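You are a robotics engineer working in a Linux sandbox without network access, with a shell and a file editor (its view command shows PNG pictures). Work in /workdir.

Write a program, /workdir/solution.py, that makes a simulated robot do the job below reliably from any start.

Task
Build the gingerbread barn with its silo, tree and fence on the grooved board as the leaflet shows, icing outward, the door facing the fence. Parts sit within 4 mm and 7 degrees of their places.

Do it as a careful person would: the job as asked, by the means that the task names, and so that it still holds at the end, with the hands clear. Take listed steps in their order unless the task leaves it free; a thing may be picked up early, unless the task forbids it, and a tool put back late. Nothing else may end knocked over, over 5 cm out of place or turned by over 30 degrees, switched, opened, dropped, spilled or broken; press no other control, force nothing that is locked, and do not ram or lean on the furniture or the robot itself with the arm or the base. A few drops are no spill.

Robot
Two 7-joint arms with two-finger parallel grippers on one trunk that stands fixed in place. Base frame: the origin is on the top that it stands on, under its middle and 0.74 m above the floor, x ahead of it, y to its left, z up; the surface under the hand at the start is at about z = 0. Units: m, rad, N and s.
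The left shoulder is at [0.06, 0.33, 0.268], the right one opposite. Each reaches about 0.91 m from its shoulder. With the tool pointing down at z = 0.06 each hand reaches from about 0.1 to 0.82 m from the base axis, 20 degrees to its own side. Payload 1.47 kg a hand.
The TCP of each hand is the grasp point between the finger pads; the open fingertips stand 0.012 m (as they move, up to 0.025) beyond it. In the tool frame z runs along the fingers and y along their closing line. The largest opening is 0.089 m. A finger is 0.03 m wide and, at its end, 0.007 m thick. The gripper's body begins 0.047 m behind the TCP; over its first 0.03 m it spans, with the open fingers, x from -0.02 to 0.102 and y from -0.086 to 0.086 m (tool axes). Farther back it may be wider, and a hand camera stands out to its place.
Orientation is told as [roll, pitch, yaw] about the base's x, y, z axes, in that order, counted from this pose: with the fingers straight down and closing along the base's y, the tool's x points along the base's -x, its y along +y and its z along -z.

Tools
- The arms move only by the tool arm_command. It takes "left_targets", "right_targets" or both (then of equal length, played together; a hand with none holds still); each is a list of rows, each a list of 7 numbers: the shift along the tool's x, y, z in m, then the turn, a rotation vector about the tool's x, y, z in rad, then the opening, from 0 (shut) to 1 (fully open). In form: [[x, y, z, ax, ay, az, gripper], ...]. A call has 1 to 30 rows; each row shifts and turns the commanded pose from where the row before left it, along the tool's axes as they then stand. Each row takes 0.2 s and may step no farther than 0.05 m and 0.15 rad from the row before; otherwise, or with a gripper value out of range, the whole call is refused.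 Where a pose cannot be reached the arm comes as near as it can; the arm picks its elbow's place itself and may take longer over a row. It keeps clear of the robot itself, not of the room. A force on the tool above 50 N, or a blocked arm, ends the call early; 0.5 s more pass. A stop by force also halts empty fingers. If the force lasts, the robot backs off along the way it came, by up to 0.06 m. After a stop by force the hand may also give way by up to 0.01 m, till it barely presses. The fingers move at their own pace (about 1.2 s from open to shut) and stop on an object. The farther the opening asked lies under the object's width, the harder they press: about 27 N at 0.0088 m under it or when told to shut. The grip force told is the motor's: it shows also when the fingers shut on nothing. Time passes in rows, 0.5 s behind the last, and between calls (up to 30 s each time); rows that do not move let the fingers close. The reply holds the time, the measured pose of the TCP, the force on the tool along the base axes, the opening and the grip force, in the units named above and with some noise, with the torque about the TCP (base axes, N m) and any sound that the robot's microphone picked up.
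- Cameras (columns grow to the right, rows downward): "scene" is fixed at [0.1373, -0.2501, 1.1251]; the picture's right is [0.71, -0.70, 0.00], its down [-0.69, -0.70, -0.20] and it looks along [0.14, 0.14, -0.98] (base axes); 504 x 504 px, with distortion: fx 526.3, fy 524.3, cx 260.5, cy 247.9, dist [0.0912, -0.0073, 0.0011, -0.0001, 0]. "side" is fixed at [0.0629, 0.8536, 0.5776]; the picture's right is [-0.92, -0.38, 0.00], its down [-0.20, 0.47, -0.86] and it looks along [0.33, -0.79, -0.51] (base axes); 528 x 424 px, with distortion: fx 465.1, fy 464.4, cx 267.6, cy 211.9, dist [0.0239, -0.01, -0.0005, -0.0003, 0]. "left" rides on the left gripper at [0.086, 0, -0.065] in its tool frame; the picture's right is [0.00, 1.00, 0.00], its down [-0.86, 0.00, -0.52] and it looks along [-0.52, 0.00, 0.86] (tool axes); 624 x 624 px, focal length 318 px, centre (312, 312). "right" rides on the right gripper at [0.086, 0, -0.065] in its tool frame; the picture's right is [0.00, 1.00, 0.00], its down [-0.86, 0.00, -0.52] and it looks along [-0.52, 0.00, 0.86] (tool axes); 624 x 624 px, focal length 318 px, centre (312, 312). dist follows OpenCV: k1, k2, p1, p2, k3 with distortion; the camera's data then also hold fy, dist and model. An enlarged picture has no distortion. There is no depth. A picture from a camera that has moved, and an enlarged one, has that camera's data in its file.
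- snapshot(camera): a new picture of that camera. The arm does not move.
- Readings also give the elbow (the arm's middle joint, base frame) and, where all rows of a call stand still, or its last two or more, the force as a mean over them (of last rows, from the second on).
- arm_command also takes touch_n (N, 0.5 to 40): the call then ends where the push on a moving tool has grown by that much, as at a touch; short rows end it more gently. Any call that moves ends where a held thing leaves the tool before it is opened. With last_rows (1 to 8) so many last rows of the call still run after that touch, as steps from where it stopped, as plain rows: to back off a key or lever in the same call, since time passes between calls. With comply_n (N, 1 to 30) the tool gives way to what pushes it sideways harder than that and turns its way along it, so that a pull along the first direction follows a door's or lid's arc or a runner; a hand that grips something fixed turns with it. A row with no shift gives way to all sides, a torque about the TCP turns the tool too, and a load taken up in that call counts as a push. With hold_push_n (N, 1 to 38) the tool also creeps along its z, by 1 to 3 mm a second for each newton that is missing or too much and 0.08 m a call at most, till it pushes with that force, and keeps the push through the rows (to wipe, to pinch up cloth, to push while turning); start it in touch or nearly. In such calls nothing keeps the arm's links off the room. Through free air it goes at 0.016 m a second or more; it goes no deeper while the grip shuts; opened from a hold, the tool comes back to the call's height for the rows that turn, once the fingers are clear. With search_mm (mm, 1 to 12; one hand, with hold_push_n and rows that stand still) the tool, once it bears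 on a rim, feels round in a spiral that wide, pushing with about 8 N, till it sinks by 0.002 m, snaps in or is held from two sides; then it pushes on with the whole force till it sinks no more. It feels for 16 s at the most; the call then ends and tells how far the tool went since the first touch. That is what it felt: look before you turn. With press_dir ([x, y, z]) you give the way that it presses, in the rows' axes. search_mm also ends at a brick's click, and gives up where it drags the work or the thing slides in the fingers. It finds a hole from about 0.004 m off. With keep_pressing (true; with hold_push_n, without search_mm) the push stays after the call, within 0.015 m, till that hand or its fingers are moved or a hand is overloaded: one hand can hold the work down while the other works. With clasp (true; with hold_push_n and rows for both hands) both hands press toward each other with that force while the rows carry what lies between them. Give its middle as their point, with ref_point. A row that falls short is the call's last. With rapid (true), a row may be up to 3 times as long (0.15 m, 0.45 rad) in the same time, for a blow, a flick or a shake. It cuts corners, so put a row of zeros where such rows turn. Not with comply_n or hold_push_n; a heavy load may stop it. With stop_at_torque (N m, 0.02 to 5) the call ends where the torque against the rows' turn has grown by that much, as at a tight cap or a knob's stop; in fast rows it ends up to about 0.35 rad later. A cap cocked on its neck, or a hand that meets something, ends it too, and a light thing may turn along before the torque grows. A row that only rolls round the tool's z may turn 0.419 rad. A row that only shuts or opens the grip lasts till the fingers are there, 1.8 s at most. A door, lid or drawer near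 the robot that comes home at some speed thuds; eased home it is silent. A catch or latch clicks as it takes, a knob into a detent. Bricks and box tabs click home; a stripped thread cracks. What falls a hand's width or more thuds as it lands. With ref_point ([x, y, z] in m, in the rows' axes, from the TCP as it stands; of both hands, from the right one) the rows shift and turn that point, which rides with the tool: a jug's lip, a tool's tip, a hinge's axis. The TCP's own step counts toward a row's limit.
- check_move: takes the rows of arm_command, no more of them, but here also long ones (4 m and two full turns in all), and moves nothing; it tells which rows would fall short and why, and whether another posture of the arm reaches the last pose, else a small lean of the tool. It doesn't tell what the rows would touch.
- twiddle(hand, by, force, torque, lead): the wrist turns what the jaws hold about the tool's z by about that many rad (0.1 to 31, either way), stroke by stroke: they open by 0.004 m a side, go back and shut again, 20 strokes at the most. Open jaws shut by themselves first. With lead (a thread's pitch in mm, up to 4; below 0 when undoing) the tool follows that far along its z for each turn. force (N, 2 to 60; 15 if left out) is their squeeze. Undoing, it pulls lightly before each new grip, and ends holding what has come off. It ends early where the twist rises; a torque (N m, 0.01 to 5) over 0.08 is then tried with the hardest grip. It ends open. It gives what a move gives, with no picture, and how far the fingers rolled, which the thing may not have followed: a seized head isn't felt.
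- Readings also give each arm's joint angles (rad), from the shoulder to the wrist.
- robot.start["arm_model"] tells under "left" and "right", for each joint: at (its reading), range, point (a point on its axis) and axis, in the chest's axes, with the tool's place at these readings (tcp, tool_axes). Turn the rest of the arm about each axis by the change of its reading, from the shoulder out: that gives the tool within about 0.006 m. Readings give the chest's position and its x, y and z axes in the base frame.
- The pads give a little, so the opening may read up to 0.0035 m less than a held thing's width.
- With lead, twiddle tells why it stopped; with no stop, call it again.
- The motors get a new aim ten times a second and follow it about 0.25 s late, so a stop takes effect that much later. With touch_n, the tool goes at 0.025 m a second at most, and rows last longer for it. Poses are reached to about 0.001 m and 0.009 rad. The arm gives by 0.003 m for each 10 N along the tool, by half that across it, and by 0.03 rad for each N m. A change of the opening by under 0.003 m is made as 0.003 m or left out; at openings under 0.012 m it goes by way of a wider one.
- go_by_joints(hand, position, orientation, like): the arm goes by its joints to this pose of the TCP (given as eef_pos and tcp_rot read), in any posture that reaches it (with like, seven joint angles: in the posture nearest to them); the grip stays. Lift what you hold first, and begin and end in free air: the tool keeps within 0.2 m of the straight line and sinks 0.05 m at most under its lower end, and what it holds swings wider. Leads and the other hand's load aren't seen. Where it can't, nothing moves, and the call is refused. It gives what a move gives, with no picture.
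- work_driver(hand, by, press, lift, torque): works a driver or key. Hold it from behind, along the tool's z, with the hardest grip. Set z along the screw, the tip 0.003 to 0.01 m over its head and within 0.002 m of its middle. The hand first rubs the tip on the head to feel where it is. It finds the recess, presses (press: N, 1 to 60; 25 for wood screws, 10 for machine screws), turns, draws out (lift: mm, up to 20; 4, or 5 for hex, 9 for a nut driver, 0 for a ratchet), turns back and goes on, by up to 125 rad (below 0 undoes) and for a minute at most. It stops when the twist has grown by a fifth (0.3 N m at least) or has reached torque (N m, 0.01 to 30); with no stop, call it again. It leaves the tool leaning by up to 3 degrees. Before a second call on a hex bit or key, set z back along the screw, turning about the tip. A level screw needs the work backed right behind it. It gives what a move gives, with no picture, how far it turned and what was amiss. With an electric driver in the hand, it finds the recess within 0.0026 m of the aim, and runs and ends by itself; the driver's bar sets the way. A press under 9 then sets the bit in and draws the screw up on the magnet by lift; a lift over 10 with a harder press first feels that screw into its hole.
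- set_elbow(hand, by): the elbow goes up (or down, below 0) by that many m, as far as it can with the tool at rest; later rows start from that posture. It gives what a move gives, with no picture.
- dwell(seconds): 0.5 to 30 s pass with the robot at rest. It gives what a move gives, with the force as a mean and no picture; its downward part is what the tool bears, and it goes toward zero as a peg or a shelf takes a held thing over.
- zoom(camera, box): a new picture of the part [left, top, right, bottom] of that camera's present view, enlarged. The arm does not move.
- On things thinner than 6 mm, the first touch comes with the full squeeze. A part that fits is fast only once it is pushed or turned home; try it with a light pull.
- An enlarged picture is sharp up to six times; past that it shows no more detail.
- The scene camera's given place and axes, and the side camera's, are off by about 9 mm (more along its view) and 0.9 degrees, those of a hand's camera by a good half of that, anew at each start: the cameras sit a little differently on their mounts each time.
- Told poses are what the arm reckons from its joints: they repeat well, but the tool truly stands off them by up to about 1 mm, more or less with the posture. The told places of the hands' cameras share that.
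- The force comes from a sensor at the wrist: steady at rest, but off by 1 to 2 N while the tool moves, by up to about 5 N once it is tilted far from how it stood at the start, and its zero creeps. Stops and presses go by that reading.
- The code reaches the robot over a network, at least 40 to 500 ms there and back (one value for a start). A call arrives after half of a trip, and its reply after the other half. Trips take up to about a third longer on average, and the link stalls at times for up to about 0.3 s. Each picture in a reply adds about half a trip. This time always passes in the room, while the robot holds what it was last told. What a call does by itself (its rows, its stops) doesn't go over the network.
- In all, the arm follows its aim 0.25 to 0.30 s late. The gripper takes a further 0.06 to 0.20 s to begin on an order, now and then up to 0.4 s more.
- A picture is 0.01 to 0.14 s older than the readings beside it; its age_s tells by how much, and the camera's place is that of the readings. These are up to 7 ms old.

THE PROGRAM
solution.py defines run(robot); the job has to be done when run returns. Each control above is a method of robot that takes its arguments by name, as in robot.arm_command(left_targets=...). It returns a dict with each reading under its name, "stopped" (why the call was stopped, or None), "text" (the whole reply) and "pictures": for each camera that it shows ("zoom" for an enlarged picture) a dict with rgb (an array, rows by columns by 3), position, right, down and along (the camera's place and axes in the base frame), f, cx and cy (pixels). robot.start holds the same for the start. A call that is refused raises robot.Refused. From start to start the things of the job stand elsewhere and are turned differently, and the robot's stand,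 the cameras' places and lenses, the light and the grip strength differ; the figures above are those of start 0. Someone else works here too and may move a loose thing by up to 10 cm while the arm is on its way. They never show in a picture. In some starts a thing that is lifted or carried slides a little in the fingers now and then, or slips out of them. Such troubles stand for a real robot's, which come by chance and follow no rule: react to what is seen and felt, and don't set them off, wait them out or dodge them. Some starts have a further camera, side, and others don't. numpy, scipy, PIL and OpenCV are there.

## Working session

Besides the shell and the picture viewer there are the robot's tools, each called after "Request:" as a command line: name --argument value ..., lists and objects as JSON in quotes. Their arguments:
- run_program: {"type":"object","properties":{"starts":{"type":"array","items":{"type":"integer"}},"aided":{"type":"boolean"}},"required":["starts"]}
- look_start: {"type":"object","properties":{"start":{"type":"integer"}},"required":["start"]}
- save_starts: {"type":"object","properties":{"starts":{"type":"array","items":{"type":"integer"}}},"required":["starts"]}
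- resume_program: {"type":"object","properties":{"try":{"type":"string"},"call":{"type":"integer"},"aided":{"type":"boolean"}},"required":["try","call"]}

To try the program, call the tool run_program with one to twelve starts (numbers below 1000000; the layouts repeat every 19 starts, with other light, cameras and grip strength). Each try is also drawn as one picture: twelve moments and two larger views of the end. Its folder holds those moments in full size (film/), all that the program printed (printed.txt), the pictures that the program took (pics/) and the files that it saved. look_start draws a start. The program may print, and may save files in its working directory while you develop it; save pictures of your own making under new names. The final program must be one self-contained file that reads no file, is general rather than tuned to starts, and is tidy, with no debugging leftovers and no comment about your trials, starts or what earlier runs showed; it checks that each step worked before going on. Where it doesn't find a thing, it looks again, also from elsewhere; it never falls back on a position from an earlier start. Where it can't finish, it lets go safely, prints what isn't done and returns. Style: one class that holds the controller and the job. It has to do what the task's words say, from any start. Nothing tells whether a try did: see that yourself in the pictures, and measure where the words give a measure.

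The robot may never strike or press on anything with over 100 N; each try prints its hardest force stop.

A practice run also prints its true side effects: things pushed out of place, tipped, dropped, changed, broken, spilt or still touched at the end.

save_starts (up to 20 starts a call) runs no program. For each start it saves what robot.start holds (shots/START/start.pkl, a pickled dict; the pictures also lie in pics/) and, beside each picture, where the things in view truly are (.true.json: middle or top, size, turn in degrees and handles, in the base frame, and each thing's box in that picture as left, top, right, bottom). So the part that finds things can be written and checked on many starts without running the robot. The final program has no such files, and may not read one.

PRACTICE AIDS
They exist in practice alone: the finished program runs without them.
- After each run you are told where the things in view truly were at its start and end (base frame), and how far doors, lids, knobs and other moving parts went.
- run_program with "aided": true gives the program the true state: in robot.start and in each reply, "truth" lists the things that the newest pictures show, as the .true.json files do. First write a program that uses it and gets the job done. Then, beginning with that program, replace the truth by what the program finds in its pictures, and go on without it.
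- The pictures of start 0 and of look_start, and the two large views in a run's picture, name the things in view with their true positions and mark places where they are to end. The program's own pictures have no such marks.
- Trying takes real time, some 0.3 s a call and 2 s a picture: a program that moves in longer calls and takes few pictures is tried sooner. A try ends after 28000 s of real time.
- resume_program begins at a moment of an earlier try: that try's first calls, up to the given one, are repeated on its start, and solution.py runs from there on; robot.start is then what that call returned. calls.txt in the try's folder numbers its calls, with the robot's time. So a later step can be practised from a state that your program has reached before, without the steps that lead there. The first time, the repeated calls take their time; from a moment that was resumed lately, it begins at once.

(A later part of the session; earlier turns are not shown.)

```bash
cd /workdir; sed -n 420,790p dev/main.py
```

```text
        legs = [(azimuth, radius, wrist)]
        if self.past_mast(hand, start) * self.past_mast(hand, azimuth) < 0:
            gate, aside = -SIDES[hand] * MAST_BEARING, 0.6 * np.sign(azimuth - start)
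            legs[:0] = [(gate + turn, 0.225, 1 if wrist < np.pi else 2 * np.pi - 1) for turn in (-aside, aside)]
        for end, reach, twist in legs:
            for stop in np.linspace(start, end, 2 + int(abs(end - start) / 1.2))[1:]:
                if not self.go_by_joints(hand, stop, reach, height, twist):
                    return False
            start = end
        return True

    def go_by_joints(self, hand, azimuth, radius, height, wrist):
        """Comes to a post with the elbow upright; tells whether it could."""
        pose = self.post(hand, azimuth, radius, height, wrist)
        like = [-SIDES[hand] * azimuth, -0.3, 0, 1.8, 0, 1.3, SIDES[hand] * (wrist - np.pi)]
        try:
            reply = self.robot.go_by_joints(hand=hand, position=pose[:3, 3].tolist(), like=[*map(float, like)],
                                            orientation=[0.0, 0.0, float(heading(pose))])
        except self.robot.Refused as refusal:
            self.note("refused", refusal)
            return False
        self.readings.update(reply)
        if reply["stopped"]:
            raise Trouble(f"the {hand} hand did not arrive ({reply['stopped']})")
        return True

    def way_to(self, hand, goal):
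        """A way to the goal that the arm can follow, or None; for a far goal the hand first flies over it."""
        start, end = self.azimuth(hand, self.tool(hand)), self.azimuth(hand, goal)
        direct = abs(end - start) < 0.5 or self.load[hand] and self.past_mast(hand, start) < 0
        for flying in (False, True) if direct else (True,):
            if not flying or self.fly(hand, *self.post_over(hand, goal)):
                way = self.route(hand, self.tool(hand), goal, self.wrist(hand), self.cargo(hand))[0]
                if self.can_reach(hand, way):
                    return way
        return None

    def travel(self, hand, goal):
        way = self.way_to(hand, goal)
        if way is None:
            raise Trouble(f"the {hand} hand finds no way")
        self.move(hand, way)

    def park(self, hand):
        """Swings the arm out to its own side, high above everything."""
        post = SIDES[hand] * 84 * DEG, 0.42, 0.48, np.pi
        if norm(self.tool(hand) - self.post(hand, *post)) > 0.1 and not self.fly(hand, *post):
            raise Trouble(f"the {hand} arm cannot get out of the way")

    def make_room(self, hand):
        self.park(HANDS[1 - HANDS.index(hand)])

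    # ------------------------------------------------------------------ seeing

    @staticmethod
    def chroma(rgb):
        """How much redder than green, and how much greener than blue, each pixel is."""
        return -np.diff(np.log(rgb.astype(np.float32) + 8), axis=2)

    def colour_cast(self, picture):
        """The camera's tint, judged by the wood of the table."""
        tints = self.chroma(cv2.blur(picture["rgb"], (5, 5))).reshape(-1, 2) - WOOD
        return np.median(np.vstack([tints[(np.abs(tints) < (0.1, 0.15)).all(1)], np.zeros((999, 2))]), axis=0)

    def make_view(self, camera, picture, pose):
        """A picture with its camera and with maps of how much each pixel looks like each material."""
        rgb = cv2.GaussianBlur(picture["rgb"].astype(np.float32), (0, 0), 0.8)
        warm, yellow = np.moveaxis(self.chroma(rgb) - self.cast[camera].astype(np.float32), 2, 0)
        maps = {"biscuit": ramp(warm - 0.1 * yellow, 0.2, 0.33) * ramp(warm - 0.5 * yellow, 0.6, 0.4),
                "red": ramp(warm - 0.5 * yellow, 0.4, 0.7),
                "blue": ramp(warm + yellow, -0.1, -0.3),
                "green": ramp(warm, 0.05, -0.1) * ramp(yellow, 0.25, 0.45),
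                "icing": ramp(np.hypot(warm, yellow), 0.45, 0.25) * ramp(rgb.min(2), 35, 70),
                "white": rgb.min(2) / 255}
        return SimpleNamespace(pose=pose, f=picture["f"], centre=np.array([picture["cx"], picture["cy"]]) - 0.5,
                               rgb=rgb, warm=warm, yellow=yellow, maps=maps, size=np.array(rgb.shape[1::-1]), hand=None)

    def project(self, view, points):
        local = (points - view.pose[:3, 3]) @ view.pose[:3, :3]
        return local[..., :2] / np.maximum(local[..., 2:], 1e-3) * view.f + view.centre

    def look(self, hand, points=None, margin=0.012):
        """A picture from a hand's camera, enlarged on the points if there are any."""
        tool = self.tool(hand)
        whole = self.robot.start["pictures"][hand]
        width = whole["rgb"].shape[0]
        side = width
        if points is not None:
            lens = SimpleNamespace(pose=tool @ self.mount[hand], f=whole["f"],
                                   centre=np.array([whole["cx"], whole["cy"]]))
            cloud = np.vstack([points + sign * margin * axis for axis in np.eye(3) for sign in (-1, 1)])
            pixels = np.clip(self.project(lens, cloud), 0, width)
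            side = int(np.clip(np.ptp(pixels, axis=0).max(), width / 6, width))
        if side > 0.9 * width:
            picture = self.robot.snapshot(camera=hand)["pictures"][hand]
        else:
            left, top = np.clip((pixels.min(0) + pixels.max(0) - side) / 2, 0, width - side).astype(int).tolist()
            picture = self.robot.zoom(camera=hand, box=[left, top, left + side, top + side])["pictures"]["zoom"]
        axes = np.c_[picture["right"], picture["down"], picture["along"]] @ self.nominal_mount[:3, :3].T
        tool[:3, :3] = Rotation.from_matrix(axes).as_matrix()
        view = self.make_view(hand, picture, tool @ self.mount[hand])
        view.hand, view.tool, view.fingers = hand, tool, self.hand_model(self.opening(hand))
        return view

    def screens(self, view, thing=None):
        """The shapes, with their poses, that may hide a thing in a view."""
        others = [(t.shape, t.pose) for t in self.things if t is not thing and t.pose is not None]
        return others + ([(view.fingers, view.tool)] if view.hand else [])

    def outline(self, view, thing, pose):
        """The thing's edge points that should show: their paints, places, outward and running directions."""
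        shape, eye = thing.shape, apply(inv(pose), view.pose[:3, 3])
        rays = unit(eye - shape.points)
        facing, other = (rays * shape.first).sum(1), (rays * shape.second).sum(1)
        creased = thing.kind == "board"
        chosen = np.flatnonzero((shape.first[:, 2] > 0.9) & (facing > 0) if creased else facing * other < 0)
        points, rays, first, second = shape.points[chosen], rays[chosen], shape.first[chosen], shape.second[chosen]
        across = unit(np.cross(shape.along[chosen], rays))
        across *= np.sign((across * (second + first * (facing[chosen] * other[chosen] < 0)[:, None])).sum(1))[:, None]
        if creased:
            shown = ~blocked(shape, points + 2e-4 * first, eye, 1e-5)
        else:
            backed = blocked(shape, points + 8e-4 * across - 0.2 * rays, eye)
            ringed = backed & ~blocked(shape, points + 8e-4 * across, eye)
            shown = np.where(shape.paints[chosen] == "icing", ringed, ~backed)
            rounding = ((first + second) * across).sum(1) / (1 + (first * second).sum(1)) - 1
            points = points - shape.bevel * rounding[:, None] * across
        points, across, rays = apply(pose, points), across @ pose[:3, :3].T, rays @ pose[:3, :3].T
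        pixels = self.project(view, points)
        shown &= ((pixels > 3) & (pixels < view.size - 4)).all(1)
        for screen, place in self.screens(view, thing):
            sight = apply(place, screen.middle) - points
            near = shown & (norm(np.cross(sight, rays), axis=1) < screen.radius + 0.003)
            if near.any():
                behind = 0.3 * (screen.paint == shape.paint)
                for side in (-1e-3, 1e-3):
                    probe = points[near] + side * across[near] - behind * rays[near]
                    shown[near] &= ~blocked(screen, apply(inv(place), probe), apply(inv(place), view.pose[:3, 3]))
        chosen = chosen[shown]
        return shape.paints[chosen], points[shown], across[shown], shape.along[chosen] @ pose[:3, :3].T

    def measure(self, view, thing, pose, reach):
        """For each outline point: place, outward direction, offset of the edge seen there, and trust in it."""
        paints, points, across, along = self.outline(view, thing, pose)
        if len(points) == 0:
            return points, across, np.zeros(0), np.zeros(0)
        pixels = self.project(view, points)
        tangent = unit(self.project(view, points + 1e-4 * along) - pixels)
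        normal = tangent[:, ::-1] * (-1, 1)
        scale = ((self.project(view, points + 1e-4 * across) - pixels) * normal).sum(1) / 1e-4
        normal, scale = normal * np.sign(scale)[:, None], np.maximum(np.abs(scale), 1)
        half = int(np.clip(reach * np.median(scale), 3, 90)) + 4
        steps = np.arange(-half, half + 1)
        line = pixels[:, None] + steps[None, :, None] * normal[:, None]
        grids = [(line + k * tangent[:, None]).astype(np.float32) for k in (-1.5, 0, 1.5)]

        def profile(image):
            return sum(cv2.remap(image, g, None, cv2.INTER_LINEAR, borderMode=cv2.BORDER_REPLICATE) for g in grids) / 3

        colours = profile(view.rgb)
        slope = norm(colours[:, 4:-2] - colours[:, 2:-4], axis=2)
        likeness = sum(profile(view.maps[p]) * (paints == p)[:, None] for p in set(paints))
        drop = np.clip(likeness[:, :-6] - likeness[:, 6:], 0, 1)
        crest = np.zeros(slope.shape, bool)
        crest[:, 1:-1] = (slope[:, 1:-1] >= slope[:, :-2]) & (slope[:, 1:-1] > slope[:, 2:])
        merit = crest * np.sqrt(slope * drop) * np.exp(-0.5 * (steps[3:-3] / np.maximum(reach * scale, 2)[:, None]) ** 2)
        row, best = np.arange(len(points)), np.clip(merit.argmax(1), 1, slope.shape[1] - 2)
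        before, top, after = slope[row, best - 1], slope[row, best], slope[row, best + 1]
        fine = np.clip(0.5 * (before - after) / np.minimum(before - 2 * top + after, -1e-6), -1, 1)
        trust = crest[row, best] * ramp(drop[row, best], 0.05, 0.3) * ramp(top, 4, 20)
        return points, across, (steps[3:-3][best] + fine) / scale, trust

    @staticmethod
    def levers(points, across, pose):
        """How far each edge point goes outward as a frame shifts along and turns about its own axes."""
        return np.c_[across @ pose[:3, :3], np.cross(points - pose[:3, 3], across) @ pose[:3, :3]]

    @staticmethod
    def solve(levers, offsets, trust, reach, spread, so_far):
        """The robust least-squares step, held toward the first guess as tightly as the spread says."""
        step, hold = np.zeros(len(spread)), np.asarray(spread, float) ** -2
        for _ in range(8):
            weights = trust / (1 + ((offsets - levers @ step) / (0.4 * reach)) ** 2) ** 2 / 5e-4 ** 2
            step = np.linalg.solve(levers.T @ (levers * weights[:, None]) + np.diag(hold),
                                   levers.T @ (weights * offsets) - hold * so_far)
        return step

    def fit(self, views, thing, pose, spread, reach=0.006, pivot=None, squash=0.0):
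        """Fits the thing's outline to the pictures; gives its pose and the share of the outline that agrees.

        The spread tells how far the pivot may shift and turn, and how much the thing may be squashed along its y.
        """
        pivot = pose if pivot is None else pivot
        inside, total = inv(pivot) @ pose, np.append(np.zeros(6), squash)
        for span in np.geomspace(max(reach, 0.002), 0.001, 7):
            now = pivot @ frame(total[:3], total[3:6])
            squashed = now @ np.diag([1, 1 + np.clip(total[6], -0.3, 0.3), 1, 1]) @ inside
            found = [self.measure(view, thing, squashed, span) for view in views]
            points, across, offsets, trust = (np.concatenate(column) for column in zip(*found))
            levers = np.c_[self.levers(points, across, now), (across @ now[:3, 1]) * apply(inv(now), points)[:, 1]]
            step = self.solve(levers, offsets, trust, span, spread, total)
            total += step
        slack = max(6e-4, 0.8 * norm(pose[:3, 3] - views[0].pose[:3, 3]) / views[0].f)
        agree = (trust > 0.3) & (np.abs(offsets - levers @ step) < slack)
        return pivot @ frame(total[:3], total[3:6]) @ inside, agree.sum() / max(len(agree), 25)

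    def in_sight(self, views, thing):
        """Whether enough of a thing's outline should show to judge it by."""
        return sum(len(self.outline(view, thing, thing.pose)[1]) for view in views) > 40

    def visit(self, hand, points, stands, distance):
        """Takes a picture of the points from the first stand that is free; a stand is heading, bearing and slant."""
        for yaw, bearing, slant in stands:
            eye = points.mean(0) + distance * apply(spot(yaw=bearing, pitch=slant), UP)
            pose = spot(yaw=yaw, pitch=-max(0, slant - 30 * DEG)) @ TOOL_DOWN
            pose[:3, 3] = eye - pose[:3, :3] @ self.mount[hand][:3, 3]
            skin = apply(pose, self.hand_model(89).skin)
            free = self.strain(hand, pose) < 10 and self.headroom(skin) > 0.02 and skin[:, 2].min() > CLEAR_HEIGHT - 0.01
            way = self.way_to(hand, pose) if free else None
            if way:
                self.move(hand, way)
                return self.look(hand, points, 0.025)
        return None

    def close_ups(self, points, bearings, distance=0.27):
        """Slanted pictures of the points from about these bearings, by the hand that has the easier way."""
        for hand in sorted(HANDS, key=lambda h: abs(norm(points.mean(0)[:2] - self.shoulder[h]) - 0.4)):
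            self.make_room(hand)
            self.grip[hand] = 1.0
            views = [self.visit(hand, points, [(bearing + (180 + turn) * DEG, bearing + aside * DEG, slant * DEG)
                                               for slant in (36, 24, 48) for aside in (0, 30, -30, 55, -55)
                                               for turn in (aside, aside + 40, aside - 40)], distance)
                     for bearing in bearings]
            views = [view for view in views if view]
            if len(views) > 1:
                break
        return views

    def calibrate(self, hand):
        """Finds how the camera sits on the hand, from pictures of the board from all round."""
        self.make_room(hand)
        base, views = self.azimuth(hand, self.board.pose), []
        plan = [(40, 50, 0.32), (100, -40, 0.40), (160, 60, 0.33), (205, -70, 0.39), (260, 40, 0.38), (320, -60, 0.33)]
        for wrist, aside, distance in plan if self.wrist(hand) < np.pi else plan[::-1]:
            stands = [(base + wrist * DEG, base + (wrist + 180 + turn) * DEG, slant * DEG)
                      for slant in (28, 15) for turn in (aside, -aside, 0)]
            views.append(self.visit(hand, apply(self.board.pose, self.board.shape.solids[0]), stands, distance))
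        views = [view for view in views if view]
        if len(views) < 3:
            raise Trouble(f"the {hand} camera cannot get round the board")
        self.adjust_mount(hand, views)

    def adjust_mount(self, hand, views):
        """Fits the camera's mount and the board's pose to all the pictures together."""
        board = self.board
        first_pose, first_mount, total = frame(-board.pose[2, 3] * UP) @ board.pose, self.mount[hand], np.zeros(12)
        spread = [0.02, 0.02, 0.0003, 1e-4, 1e-4, 0.1] + [0.006] * 3 + [0.012] * 3
        for span in np.geomspace(0.016, 0.001, 14):
            pose, levers, offsets, trusts = first_pose @ frame(total[:3], total[3:6]), [], [], []
            for view in views:
                view.pose = view.tool @ first_mount @ frame(total[6:9], total[9:])
                points, across, offset, trust = self.measure(view, board, pose, span)
                levers.append(np.c_[self.levers(points, across, pose), -self.levers(points, across, view.pose)])
                offsets.append(offset)
                trusts.append(trust)
            offsets, trusts = np.concatenate(offsets), np.concatenate(trusts)
            total += self.solve(np.vstack(levers), offsets, 0.2 * trusts, span, spread, total)
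        agreement = np.mean((trusts > 0.3) & (np.abs(offsets) < 6e-4))
        self.note("calibrated", hand, len(views), agreement, total)
        if agreement < 0.5:
            raise Trouble(f"the {hand} camera's pictures of the board do not agree")
        self.mount[hand] = first_mount @ frame(total[6:9], total[9:])
        self.calibrated.add(hand)
        self.shift(board, first_pose @ frame(total[:3], total[3:6]))

    def note(self, *words):
        pass

    # ------------------------------------------------------------------ finding

    def silhouettes(self, view, placed):
        """A mask of the pixels that the shapes cover; placed lists shapes with their poses."""
        mask = np.zeros(view.warm.shape, np.uint8)
        for shape, pose in placed:
            for solid in shape.solids:
                points = apply(pose, solid)
                if ((points - view.pose[:3, 3]) @ view.pose[:3, 2]).min() > 0.005:
                    cv2.fillConvexPoly(mask, cv2.convexHull(self.project(view, points).round().astype(np.int32)), 1)
        return mask

    def pixel_values(self, view, image, points):
        """The image's value where each point shows; zero outside the picture."""
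        pixels = np.clip(np.round(self.project(view, points)), -1, view.size).astype(int)
        return np.pad(image, (0, 1))[pixels[..., 1], pixels[..., 0]]

    def evidence(self, view, thing):
        """From -1 to 1 for each pixel: whether it shows the thing's material, where nothing else explains that."""
        kernel = np.ones([1 + 2 * int(np.ceil(0.003 * view.f / view.pose[2, 3]))] * 2)
        paint, white = thing.shape.paint, view.maps["white"]
        regions = {"biscuit": np.maximum.reduce([ramp(view.warm - 0.6 * view.yellow, 0.03, 0.07), view.maps["biscuit"],
                                                 view.maps["green"] * (thing.kind != "silo")]),
                   "white": ramp(white, 0.25, 0.4) * ramp(np.hypot(view.warm, view.yellow), 0.25, 0.15),
                   "blue": ramp(view.warm + view.yellow, 0.3, 0.1) * ramp(white, 0.5, 0.35), "red": view.maps["red"]}
        likeness = cv2.morphologyEx(regions[paint].astype(np.float32), cv2.MORPH_CLOSE, kernel)
        excuse = regions[{"rack": "biscuit", "rest": "white"}[thing.kind]] if paint == "blue" else 0
        alike = (paint, "red", "black", "white" if paint == "blue" else paint)
        known = self.silhouettes(view, [screen for screen in self.screens(view, thing) if screen[0].paint in alike])
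        return np.where(cv2.dilate(known, kernel), 0, likeness - (1 - likeness) * (1 - excuse))

    def gather(self, views, maps, shape, poses):
        """How much evidence the shape's silhouette covers at each pose; a view that is blocked counts little."""
        axes = poses[:, :3, :3].transpose(0, 2, 1)
        points, normals = shape.patches @ axes + poses[:, None, :3, 3], shape.normals @ axes
        gathered = 0
        for view, evidence in zip(views, maps):
            facing = np.maximum(normals @ unit(view.pose[:3, 3] - points.mean(1))[..., None], 0)[..., 0]
            gathered += np.maximum((facing * self.pixel_values(view, evidence, points)).mean(1), -0.1 * facing.mean(1))
        return gathered

    def guesses(self, views, maps, shape, heights, attitudes):
        """Poses of a shape at the places where the evidence for it stands out most from that round about."""
        places = np.array([np.dstack([CELLS, np.full(MAP_SIZE, height)]) for height in heights])
        values = np.array([self.pixel_values(view, image, places) for view, image in zip(views, maps)])
        hits = np.maximum(values, -0.3).sum(0) / ((values != 0).sum(0) + 3)
        around = uniform_filter(hits, (1, *[int(3 * shape.radius / MAP_CELL)] * 2), mode="nearest")
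        hits -= 2 * np.maximum(around, 0) + (norm(CELLS - MAST, axis=2) < 0.2) * (shape.paint == "blue")
        places = places[hits >= min(0.4 * hits.max(), hits.max())]
        places = places[::1 + len(places) * len(attitudes) // 4000]
        return [frame(place) @ attitude @ frame(-shape.middle) for place in places for attitude in attitudes]

    def hunt(self, views, maps, shape, poses, sway, crowd=3):
        """Jiggles the likeliest poses, at most crowd of them to a place, toward more evidence; gives the best first."""
        poses, seeds = np.array(poses), []
        poses = poses[np.argsort(-self.gather(views, maps, shape, poses))]
        while len(poses) and len(seeds) < 9:
            seeds.append(poses[0])
            poses = poses[norm(poses[:, :3] - seeds[-1][:3], axis=1) @ (1, 1, 1, 25) > 1]
            middles = [group[:, :3] @ np.append(shape.middle, 1) for group in (poses, np.array(seeds))]
            poses = poses[(norm(middles[0][:, None] - middles[1], axis=2) < 0.06).sum(1) < crowd]
        seeds, random = np.array(seeds), np.random.default_rng(0)
        for scale in np.geomspace(1, 0.08, 16):
            steps = random.normal(size=(len(seeds), 24, 6)) * sway * scale
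            steps[:, 0] = 0
            tries = np.array([[frame(middle + step[:3], step[3:]) @ frame(-middle) @ seed for step in row]
                              for seed, middle, row in zip(seeds, seeds[:, :3] @ np.append(shape.middle, 1), steps)])
            scores = self.gather(views, maps, shape, tries.reshape(-1, 4, 4)).reshape(len(seeds), -1)
            seeds, best = tries[np.arange(len(seeds)), scores.argmax(1)], scores.max(1)
        self.note("hunted", best.max())
        return [seeds[i] for i in np.argsort(-best) if best[i] > max(0.05, 0.5 * best.max())]

    def clearest(self, views, maps, shape, pose, count):
        """The hands' views in which a shape at this pose shows best."""
        merits = [bool(view.hand) * self.gather([view], [image], shape, pose[None])[0]
                  * view.f / norm(view.pose[:3, 3] - pose[:3, 3]) for view, image in zip(views, maps)]
        return [views[i] for i in np.argsort(merits)[::-1][:count]]

    def find(self, views, thing):
        """Looks for a thing that stands upright on the table or in its holder; tells whether its outline was found."""
        shape, maps = thing.shape, [self.evidence(view, thing) for view in views]
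        if thing.kind in HOLDERS:
            candidates = [(self.where(home), home.base) for home in self.stations(thing)[::2]]
        else:
            poses = self.guesses(views, maps, shape, [shape.middle[2]], [spot(yaw=k * 30 * DEG) for k in range(6)])
            poses = self.hunt(views, maps, shape, poses, [0.008, 0.008, 0, 0, 0, 0.25], 2)
            candidates = [(pose @ spot(yaw=turn), None) for pose in poses for turn in (0, np.pi)[:1 + (thing is self.board)]]
        best = 0.5 if thing.lost and thing.kind in HOLDERS else 0.35 if shape.paint in ("blue", "white") else 0.2
        spread = [0.01, 0.01, 0.0003, 0.02 if thing.kind in PLATES else 0.002, 0.002, 0.1, 1e-4]
        for pose, base in candidates:
            chosen = self.clearest(views, maps, shape, pose, 1 if thing is self.board else 2)
            pose, support = self.fit(chosen, thing, pose, spread, 0.004 if base else 0.012)
            self.note("found", thing.name, support, pose[:3, 3], heading(pose) / DEG)
```

```bash
cd /workdir; sed -n 790,1150p dev/main.py
```

```text
            self.note("found", thing.name, support, pose[:3, 3], heading(pose) / DEG)
            if support > best:
                best, thing.pose, thing.base = support, pose, base
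        return thing.pose is not None

    def track_down(self, views, part):
        """Looks for a part that may lie anywhere and any way up, and checks it from near by."""
        shape, sway = part.shape, [0.008] * 3 + [0.3] * 3
        attitudes = [spot(yaw=yaw * DEG) @ frame(turn=(roll * DEG, 0, 0)) @ spot(pitch=pitch * DEG)
                     for yaw in range(0, 180, 45) for roll in range(-90, 90, 45) for pitch in range(0, 360, 60)]
        maps = [self.evidence(view, part) for view in views]
        poses = self.guesses(views, maps, shape, (0.006, 0.022, 0.04, 0.06, 0.085, 0.11), attitudes)
        middles = []
        for pose in self.hunt(views, maps, shape, poses, sway):
            middle = apply(pose, shape.middle)
            if len(middles) == 3 or any(norm(middle - other) < 0.04 for other in middles):
                continue
            middles.append(middle)
            near = self.close_ups(middle + circle(0.6 * shape.radius + 0.01, 0), np.array([60, 180, 300]) * DEG)
            both = near + self.clearest(views, maps, shape, pose, 3)
            poses = [frame(middle + 0.01 * step) @ attitude @ frame(-shape.middle)
                     for step in np.vstack([np.eye(3), -np.eye(3)]) for attitude in attitudes]
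            poses = self.hunt(both, [self.evidence(view, part) for view in both], shape, poses + [pose], sway, 9)
            fits = [self.fit(near, part, pose, [0.005] * 3 + [0.15] * 3 + [1e-4], 0.008, frame(middle))
                    for pose in poses if near]
            fits = [found for found in fits if apply(found[0], shape.corners)[:, 2].min() > -0.004]
            pose, support = max(fits, key=lambda found: found[1], default=(None, 0))
            self.note("tracked", part.name, len(near), [round(found[1], 2) for found in fits], middle)
            if support > 0.55:
                part.pose, part.base = pose, None
                self.read_icing(near, part)
                if part.kind in ("stick", "silo", "dome"):
                    axis, mark = ((0, 1, 0), 2) if part.kind == "stick" else (UP, 0)
                    spins = [part.pose @ frame(turn=np.multiply(axis, angle * DEG)) for angle in range(360)]
                    part.pose = max(spins, key=lambda spun: spun[2, mark])
                self.note("lies", part.name, apply(part.pose, shape.middle), part.pose[2, :3])
                return True
        return False

    def read_icing(self, views, part):
        """Turns the part's pose the way round that its icing shows, and tells the two gables apart."""
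        taken = [t.name for t in self.things if t is not part and t.kind == "gable"]
        names = [name for name in ICING if name.endswith(part.kind) and name not in taken]
        shape, seen = part.shape, {}
        for view in views:
            points = apply(part.pose, shape.dots + 7e-4 * shape.dot_normals)
            shown = (shape.dot_normals @ part.pose[:3, :3].T * unit(view.pose[:3, 3] - points)).sum(1) > 0.25
            for screen, place in self.screens(view):
                shown &= ~blocked(screen, apply(inv(place), points), apply(inv(place), view.pose[:3, 3]))
            for key, image in (("any", np.ones(view.warm.shape)), *((key, view.maps[key]) for key in ("icing", "green"))):
                seen[key] = seen.get(key, 0) + shown * self.pixel_values(view, image, points)
        centre = frame(shape.solids[0].mean(0) * UP)
        turns = np.pi * np.array([(0, 0, 0), (0, 0, 1), (0, 1, 0), (1, 0, 0)])[:2 if part.kind == "gable" else 4]
        choices = []
        for name, flip in product(names, [centre @ frame(turn=turn) @ inv(centre) for turn in turns]) if views else ():
            colour, low, high = ICING[name]
            local = apply(flip, shape.dots) / MM
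            inside = ((local > low) & (local < high)).all(1)
            merit = np.where(inside, seen[colour] - 0.06 * seen["any"], -seen["icing"] - seen["green"]).sum()
            choices.append((round(merit + 1e-3 * (part.pose @ flip)[2, 2], 6), name, part.pose @ flip, seen[colour][inside].sum()))
        _, part.name, part.pose, amount = max(choices, key=lambda c: c[0], default=(0, part.name, part.pose, 0))
        part.read = amount > 5
        self.note("icing", part.name, amount, [round(c[0]) for c in choices])

    def carve(self, views):
        """Maps how high things other than the kit may stand: space is free where wood or the kit shows through it."""
        clear = []
        for view in views:
            wood = (np.abs(view.warm - WOOD[0]) < 0.07) & (np.abs(view.yellow - WOOD[1]) < 0.16)
            kit = self.silhouettes(view, [(t.shape, t.pose) for t in self.things if t.pose is not None])
            mask = cv2.dilate(kit, np.ones((9, 9))) | wood
            clear.append(cv2.morphologyEx(cv2.morphologyEx(mask, cv2.MORPH_CLOSE, np.ones((3, 3))), cv2.MORPH_OPEN, np.ones((7, 7)))
                         * (1 - self.silhouettes(view, [(view.fingers, view.tool)] if view.hand else [])))
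        solid = np.min([norm(CELLS - post, axis=2) for post in (*self.shoulder.values(), (0, 0))], axis=0) > 0.12
        self.heights = np.zeros(MAP_SIZE)
        for level, height in enumerate(np.arange(0.01, 0.35, 0.015)):
            points = np.dstack([CELLS, np.full(MAP_SIZE, height)])
            solid &= sum(self.pixel_values(view, mask, points) for view, mask in zip(views, clear)) < 1 + (level < 8)
            if level == 0:
                solid = binary_opening(solid, np.ones((4, 4)))
            self.heights[solid] = height + 0.015
            solid = binary_dilation(solid) if level < 6 else solid
        self.heights = grey_closing(self.heights, (5, 5))

    # ------------------------------------------------------------------ the kit

    def shift(self, thing, pose):
        """Gives a thing a new pose; what stands on it goes along."""
        for other in self.things:
            if other.base is thing and other.pose is not None:
                other.pose = pose @ inv(thing.pose) @ other.pose
        thing.pose = pose

    def corners(self, thing):
        return apply(thing.pose, thing.shape.corners)

    def refine(self, views, thing, reach=0.006):
        """Fits a thing near where it is thought to be; keeps the pose if the outline agrees."""
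        start, lean, give = thing.pose, 0.002, 1e-4
        standing = start[2, 2] > 0.995 and abs(start[2, 3]) < 0.003
        if standing:
            start = spot(*start[:2, 3] / MM, 0, heading(start))
        elif thing.kind in PLATES and abs(start[2, 1]) < 0.2:
            lean, give = 0.02, 0.1
        foot = np.append(start[:2, 3], apply(start, thing.shape.corners)[:, 2].min())
        pose, support = start, -1
        for aside in [np.zeros(3), *circle(0.5 * reach, 0, corners=6)]:
            if support < 0.65:
                found = self.fit(views, thing, frame(aside) @ start, [0.01, 0.01, 0.0003, lean, 0.002, 0.1, give],
                                 reach / 2 if aside.any() else reach, frame(foot + aside, heading(start) * UP))
                pose, support = found if found[1] > support + 0.05 else (pose, support)
        self.note("refine", thing.name, support, (pose[:3, 3] - thing.pose[:3, 3]), turn_of(pose @ inv(thing.pose)))
        found = support > (0.4 if thing.kind in ("board", "rack", "rest", "silo") else 0.55)
        if found:
            self.shift(thing, spot(*pose[:3, 3] / MM, heading(pose)) if standing else pose)
        return found

    def grasps(self, part, tumbled):
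        """Ways to hold a part: the tool in the part's frame, width, opening to come in with, and cost."""
        def ways(base, heights, width, squeeze, spare, yaws, leans, rough=False):
            found = []
            for (shallow, height), yaw, lean in product(enumerate(heights), yaws, (0, *leans, *np.negative(leans))):
                tips = base @ spot(z=height + 0.1 * abs(lean), yaw=yaw * DEG, pitch=lean * DEG) @ spot(-9.5 * np.sign(lean))
                x, y, z = apply(inv(tips), part.shape.skin).T / MM
                between = y[(np.abs(x) < 15.5) & (z > 0)] if width is None else np.array([-width, width]) / 2
                span = np.ptp(between)
                found.append(SimpleNamespace(width=span, squeeze=squeeze, opening=min(span + spare, 88.9), rough=rough,
                                             cost=abs(lean) / 20 * (not tumbled) + shallow + 2 * (span > 80) + 99 * (span > 86),
                                             pose=tips @ spot(0, between.min() + span / 2, fingertip(span)) @ TOOL_DOWN))
            return found

        all_round = range(0, 360, 30)
        grasps = ways(np.eye(4), *{
            "gable": ((50, 62), 7, 3, 15, (0, 180), (20, 35, 50)),
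            "wall": ((24, 32), 7, 3, 15, (0, 180), (20, 35)),
            "tree": ((32, 42), 7, 3, 15, (0, 180), (20, 35)),
            "fence": ((16,), 68, 4.6, 14, (90, 270), (12, 25)),
            "roof": ((8.7,), 20, 3.8, 16, all_round, (15, 28)),
            "stick": ((-4,), 12, 4, 14, (90, 270), (15,)),
            "silo": ((48,), 38, 4.2, 16, all_round, (15, 30, 45, 60)[:3 + tumbled]),
            "dome": ((7.8,), 40, 5, 16, all_round, (15, 28)),
        }[part.kind])
        for x in (-22, 22) if part.kind == "gable" else ():
            aside = ways(spot(x), (52,), 7, 3, 15, (0, 180), (50, 60))
            grasps += [grasp for grasp in aside if grasp.pose[0, 2] * x < -1]
        if not tumbled:
            return grasps
        for x, z, angle in EDGE_GRIPS.get(part.kind, ()):
            for mirror, face in product((0, np.pi), (-1, 1)):
                base = spot(yaw=mirror) @ spot(x, 3.5 * face, z, 0, -angle * DEG) @ frame(turn=(face * 90 * DEG, 0, 0))
                grasps += ways(base, (1.2,), None, 4.6, 14, (90, 270), (45, 58), True)
        if part.kind in ("wall", "fence"):
            for pitch in (0, np.pi):
                grasps += ways(frame(part.shape.middle) @ spot(pitch=pitch), (-4,), 7, 3, 15, (0, 180), (45,), True)
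        if part.kind == "roof":
            for y, pitch in product((-10, 10), (0, np.pi)):
                grasps += ways(spot(0, y, 3.35, 0, pitch), (-2.2, 1), 69.2, 4.6, 10, (90, 270), (45,), True)
        return grasps

    def seats(self, part):
        """Where the part may go, in the board's frame: pose, way out, and depth of the guided stretch."""
        def seat(pose, depth, turns=(0,), out=UP, lead=0 * UP):
            return [SimpleNamespace(base=self.board, pose=pose @ spot(yaw=turn * DEG), depth=depth * MM, out=out,
                                    lead=lead) for turn in turns]

        def built(kind):
            return [inv(self.board.pose) @ t.pose for t in self.things if t.kind == kind and t.seat and t is not part]

        x, y = BARN
        if part.kind == "gable":
            side = 1 if part.name == "window gable" else -1
            return seat(spot(x, y + side * (GABLE_OFFSET + 0.1), FLOOR, (1 + side) * 90 * DEG), 62 if built("wall") else 12)
        if part.kind == "fence":
            return seat(spot(*FENCE_PLACE, FLOOR), 12, (0, 180))
        if part.kind == "tree":
            return seat(spot(*TREE_PLACE, FLOOR), 12, (0, 180))
        if part.kind == "silo":
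            return seat(spot(*SILO_PLACE, FLOOR), 12, range(0, 360, 30))
        if part.kind == "dome":
            top = apply(built("silo")[0], (0, 0, 0.086)) / MM
            return seat(spot(top[0], top[1], FLOOR + 86 - 6.8), 7, range(0, 360, 30))
        gables = built("gable")
        ridge = np.mean([apply(pose, (0, 0, 0.06)) for pose in gables], axis=0) / MM
        if part.kind == "stick":
            return seat(spot(ridge[0], y, FLOOR + PEAK + 6.2), 8, (0, 180))
        free = [s for s in (-1, 1) if all(s * (pose[0, 3] - x * MM) < 0 for pose in built(part.kind))]
        if part.kind == "wall":
            return [s for side in free for s in seat(spot(x + side * WALL_OFFSET, ridge[1], FLOOR, side * 90 * DEG), 62)]
        slopes = [spot(ridge[0], y, FLOOR + PEAK, (1 - side) * 90 * DEG, PITCH) @ spot(35.6) for side in free]
        return [s for pose in slopes for s in seat(pose, 7, (0, 180), pose[:3, 2], -0.002 * pose[:3, 0])]

    def stations(self, part, tumbled=False):
        """Where the part can stand for a while: free slots of the racks, the rest, or free spots of the table."""
        def station(base, pose):
            return SimpleNamespace(base=base, pose=pose, depth=0.012 if base else 0.004, out=UP, lead=0 * UP)

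        shape, on_end = part.shape, [frame(turn=(side * 90 * DEG, 0, 0)) for side in (-1, 1)]
        slotted, loose = ([np.eye(4)], []) if part.kind in HOLDERS else ([], [np.eye(4)])
        if tumbled:
            sideways = {"wall": (90, 180, 270), "fence": (90, 180, 270), "gable": (71.5, -71.5)}.get(part.kind, ())
            slotted += [resting(shape, spot(pitch=angle * DEG)) for angle in sideways]
            slotted += [spot(z=59.1) @ turn @ spot(z=-3.35) for turn in on_end if part.kind == "roof"]
            loose += [resting(shape, turn) for turn in on_end if part.kind in (*EDGE_GRIPS, "silo")]
            loose += [spot(z=6)] * (part.kind == "stick")
        slots = [spot(z=20)] if part.kind == "stick" else [spot(0, y, RACK_FLOOR) for y in RACK_SLOTS]
        holders = [t for t in self.things if t.kind == HOLDERS.get(part.kind, "rack") and t.pose is not None]
        stations = [station(holder, slot @ attitude) for holder, slot, attitude in product(holders, slots, slotted)]
        stations = [s for s in stations if self.room(shape, self.where(s), (part, s.base)) > 0.015]
        stations += [station(None, place @ spot(yaw=yaw * DEG) @ attitude) for attitude in loose
                     for place in self.free_spots(part)[:4 if tumbled else 10] for yaw in (0, 90)]
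        return [station(s.base, frame(s.pose[:3, 3]) @ spot(yaw=yaw) @ frame(-s.pose[:3, 3]) @ s.pose)
                for s in stations for yaw in (0, np.pi)]

    def free_spots(self, part):
        """Spots of the table with room for the part, the roomiest and handiest first."""
        disc = make_shape(turned([(part.shape.radius / MM, 0), (part.shape.radius / MM, 20)]), "white", spacing=8)
        spots = [spot(x, y) for x in range(130, 500, 50) for y in range(-600, 601, 50)]
        rooms = [min(self.room(disc, s, (part,)), 0.04 + self.headroom(apply(s, 1.5 * disc.skin)), 0.05,
                     min(norm(s[:2, 3] - base) for base in self.shoulder.values()) - 0.19) for s in spots]
        ranks = [room - 0.05 * norm(s[:2, 3] - (0.33, 0)) for s, room in zip(spots, rooms)]
        return [spots[i] for i in np.argsort(ranks)[::-1] if rooms[i] > 0.01]

    @staticmethod
    def where(seat):
        return seat.pose if seat.base is None else seat.base.pose @ seat.pose

    # ------------------------------------------------------------------ planning

    def room(self, shape, pose, ignored):
        """The least room between a shape at this pose and the things about, but for the ignored ones."""
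        skin = apply(pose, shape.skin)
        least = 1
        for thing in self.things:
            if thing.pose is not None and not any(thing is other for other in ignored):
                local = apply(inv(thing.pose), skin)
                near = norm(local - thing.shape.middle, axis=1) < thing.shape.radius + 0.03
                if near.any():
                    edges = apply(inv(pose) @ thing.pose, thing.shape.points[::3])
                    least = min(least, gap(thing.shape, local[near]).min(), gap(shape, edges).min())
        return least

    def squeeze_cost(self, tool, opening, part, least):
        """A cost for how near the hand comes to the table, to the arms' columns and to anything but the part."""
        hand = self.hand_model(opening)
        skin = apply(tool, hand.skin)
        room = min(skin[:, 2].min(), self.room(hand, tool, (part,)), max(self.headroom(skin), 0.0015))
        column = min(norm(skin[:, :2] - base, axis=1).min() for base in self.shoulder.values())
        return (3 * ramp(room, 0.012, 0) + 12 * ramp(self.headroom(skin), 0.03, -0.09) + 3 * ramp(column, 0.1, 0.07)
                + 100 * (room < least or column < 0.07))

    def strain(self, hand, tool):
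        """A rough cost for how awkward a pose is for an arm."""
        wrist_place = apply(tool, (0, 0, -0.247))[:2]
        radius = norm(wrist_place - self.shoulder[hand])
        other = norm(wrist_place - self.shoulder[HANDS[1 - HANDS.index(hand)]])
        turn = abs(wrap(heading(tool) - self.azimuth(hand, tool)))
        past = self.past_mast(hand, self.azimuth(hand, tool @ spot(z=-247))) / DEG
        if not 0.212 < radius < 0.73 or other < 0.12 or tool[2, 2] > -0.4 or -18 < past < 25 or past > 55:
            return 100
        return (4 * ramp(radius, 0.26, 0.2) + 4 * ramp(radius, 0.55, 0.75) + 2 * ramp(other, 0.24, 0.14)
                + 1.5 * ramp(turn, 0.6, 0) + 6 * (1 + tool[2, 2]) + 10 * (past > 0))

    def hover(self, goal, seat):
        axes = self.where(seat) @ inv(seat.pose)
        return frame(axes[:3, :3] @ seat.out * (seat.depth + 0.016)) @ goal

    def efforts(self, part, pose, grasps, taking):
        """For each hand and grasp, a cost for taking the part from this pose or for leaving it there."""
        efforts = np.array([[self.strain(hand, pose @ grasp.pose) for grasp in grasps] for hand in HANDS])
        for i in np.flatnonzero(efforts.min(0) < 50):
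            tool, grasp = pose @ grasps[i].pose, grasps[i]
            if taking:
                failed = sum(np.allclose(grasp.pose, other) for other in part.tried)
                efforts[:, i] += grasp.cost + 2 * failed + self.squeeze_cost(tool, grasp.opening, part, 0.0005)
            else:
                efforts[:, i] += self.squeeze_cost(tool, min(grasp.width + 8, 88.9), part, -0.004 * (part.kind == "stick"))
        return np.where(efforts < 50, efforts, np.inf)

    def options(self, part, grasps, seats, costs):
        """Every hand, grasp and seat of finite cost, the easiest first."""
        options = []
        for s, h, g in np.argwhere(np.isfinite(costs)):
            take, put = part.pose @ grasps[g].pose, self.where(seats[s]) @ grasps[g].pose
            wrists = [(heading(pose) - self.azimuth(HANDS[h], pose)) % (2 * np.pi) for pose in (take, put)]
            options.append(SimpleNamespace(cost=costs[s, h, g] + 0.15 * abs(wrists[1] - wrists[0]), hand=HANDS[h],
                                           grasp=grasps[g], seat=seats[s], take=take, put=put))
        return sorted(options, key=lambda option: option.cost)

    def choose(self, part, options):
        """The first of the options that its arm can follow all the way, or None."""
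        failures = Counter()
        for option in options:
            hand, key = option.hand, (option.hand, id(option.grasp))
            if len(failures) == 40 or failures[key] >= 4:
                continue
            self.make_room(hand)
            failures[key] += 1
            hover = self.hover(option.put, option.seat)
            round_mast = self.past_mast(hand, self.azimuth(hand, option.take)) > 0
            if round_mast and not self.way_to(hand, hover) or not self.fly(hand, *self.post_over(hand, option.take)):
                continue
            there, wrist = self.route(hand, self.tool(hand), option.take, self.wrist(hand))
            cargo = apply(inv(option.grasp.pose), part.shape.corners)
            onward = [] if round_mast else self.route(hand, option.take, hover, wrist, cargo)[0] + [option.put]
            if self.can_reach(hand, there + onward):
                self.note("plan", part.name, hand, sum(failures.values()) - 1, option.cost, option.grasp.cost * 20)
                return option
            failures[key] += 3 * (not self.can_reach(hand, there))
        return None

    def plan(self, part, stays):
        """A way to bring the part to its seat, or else to a station from which its seat is easier to get to."""
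        tumbled = part.pose[2, 2] < 0.9
        grasps, seats = self.grasps(part, tumbled), self.seats(part)
        here = self.efforts(part, part.pose, grasps, True)
        ends = np.array([self.efforts(part, self.where(seat), grasps, False) for seat in seats])
        ends[..., [grasp.rough for grasp in grasps]] = np.inf
        option = self.choose(part, self.options(part, grasps, seats, here + ends))
        stations = [] if option else [s for s in self.stations(part, tumbled)
                                      if all(norm(self.where(s) - pose) > 0.03 for pose in stays)]
        if stations:
            takes, puts = (np.array([self.efforts(part, self.where(s), grasps, taking) for s in stations])
                           for taking in (True, False))
            onward = ends.min(0)
            for _ in range(4):
                relays = puts + (takes + onward).min((1, 2), keepdims=True) + 3
                onward = np.minimum(onward, relays.min(0))
            option = self.choose(part, self.options(part, grasps, stations, here + relays))
        if option is None:
            raise Trouble(f"no hand can take the {part.name} to its place")
        return option

    # ------------------------------------------------------------------ handling

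    def holding(self, hand):
        return self.readings[hand + "_grasp_force"] > 1.5

    def squeeze(self, hand, part, grasp):
        """Shuts the fingers gently on the part; grips anew where they came down on it too hard."""
        for tried in range(3):
            if tried:
                self.set_opening(hand, grasp.opening)
            self.set_opening(hand, grasp.width - grasp.squeeze + 0.2 * tried)
            self.note("gripped", part.name, self.opening(hand), self.readings[hand + "_grasp_force"])
            if self.readings[hand + "_grasp_force"] < 16:
                break
        if grasp.rough and self.readings[hand + "_grasp_force"] < 4:
            self.set_opening(hand, max(grasp.width - grasp.squeeze - 3.5, 0))
        if abs(self.opening(hand) - grasp.width) > 3 + 3 * grasp.rough or not self.holding(hand):
            self.set_opening(hand, grasp.opening)
            raise Trouble(f"the fingers missed the {part.name}")

    def pick(self, hand, part, grasp):
        """Looks at the part from just above it, grips it and makes sure that it is held."""
        self.grip[hand] = grasp.opening * MM / FULL_OPENING
        back = fingertip(grasp.opening) + 45 - apply(inv(grasp.pose), part.shape.corners)[:, 2].min() / MM
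        above, views, by_faces = part.pose @ grasp.pose @ spot(z=-back), [], grasp.width < 8
        part.lost = True
        part.tried.append(grasp.pose)
        self.travel(hand, above)
        for side in (-1, 1) if by_faces else ():
```

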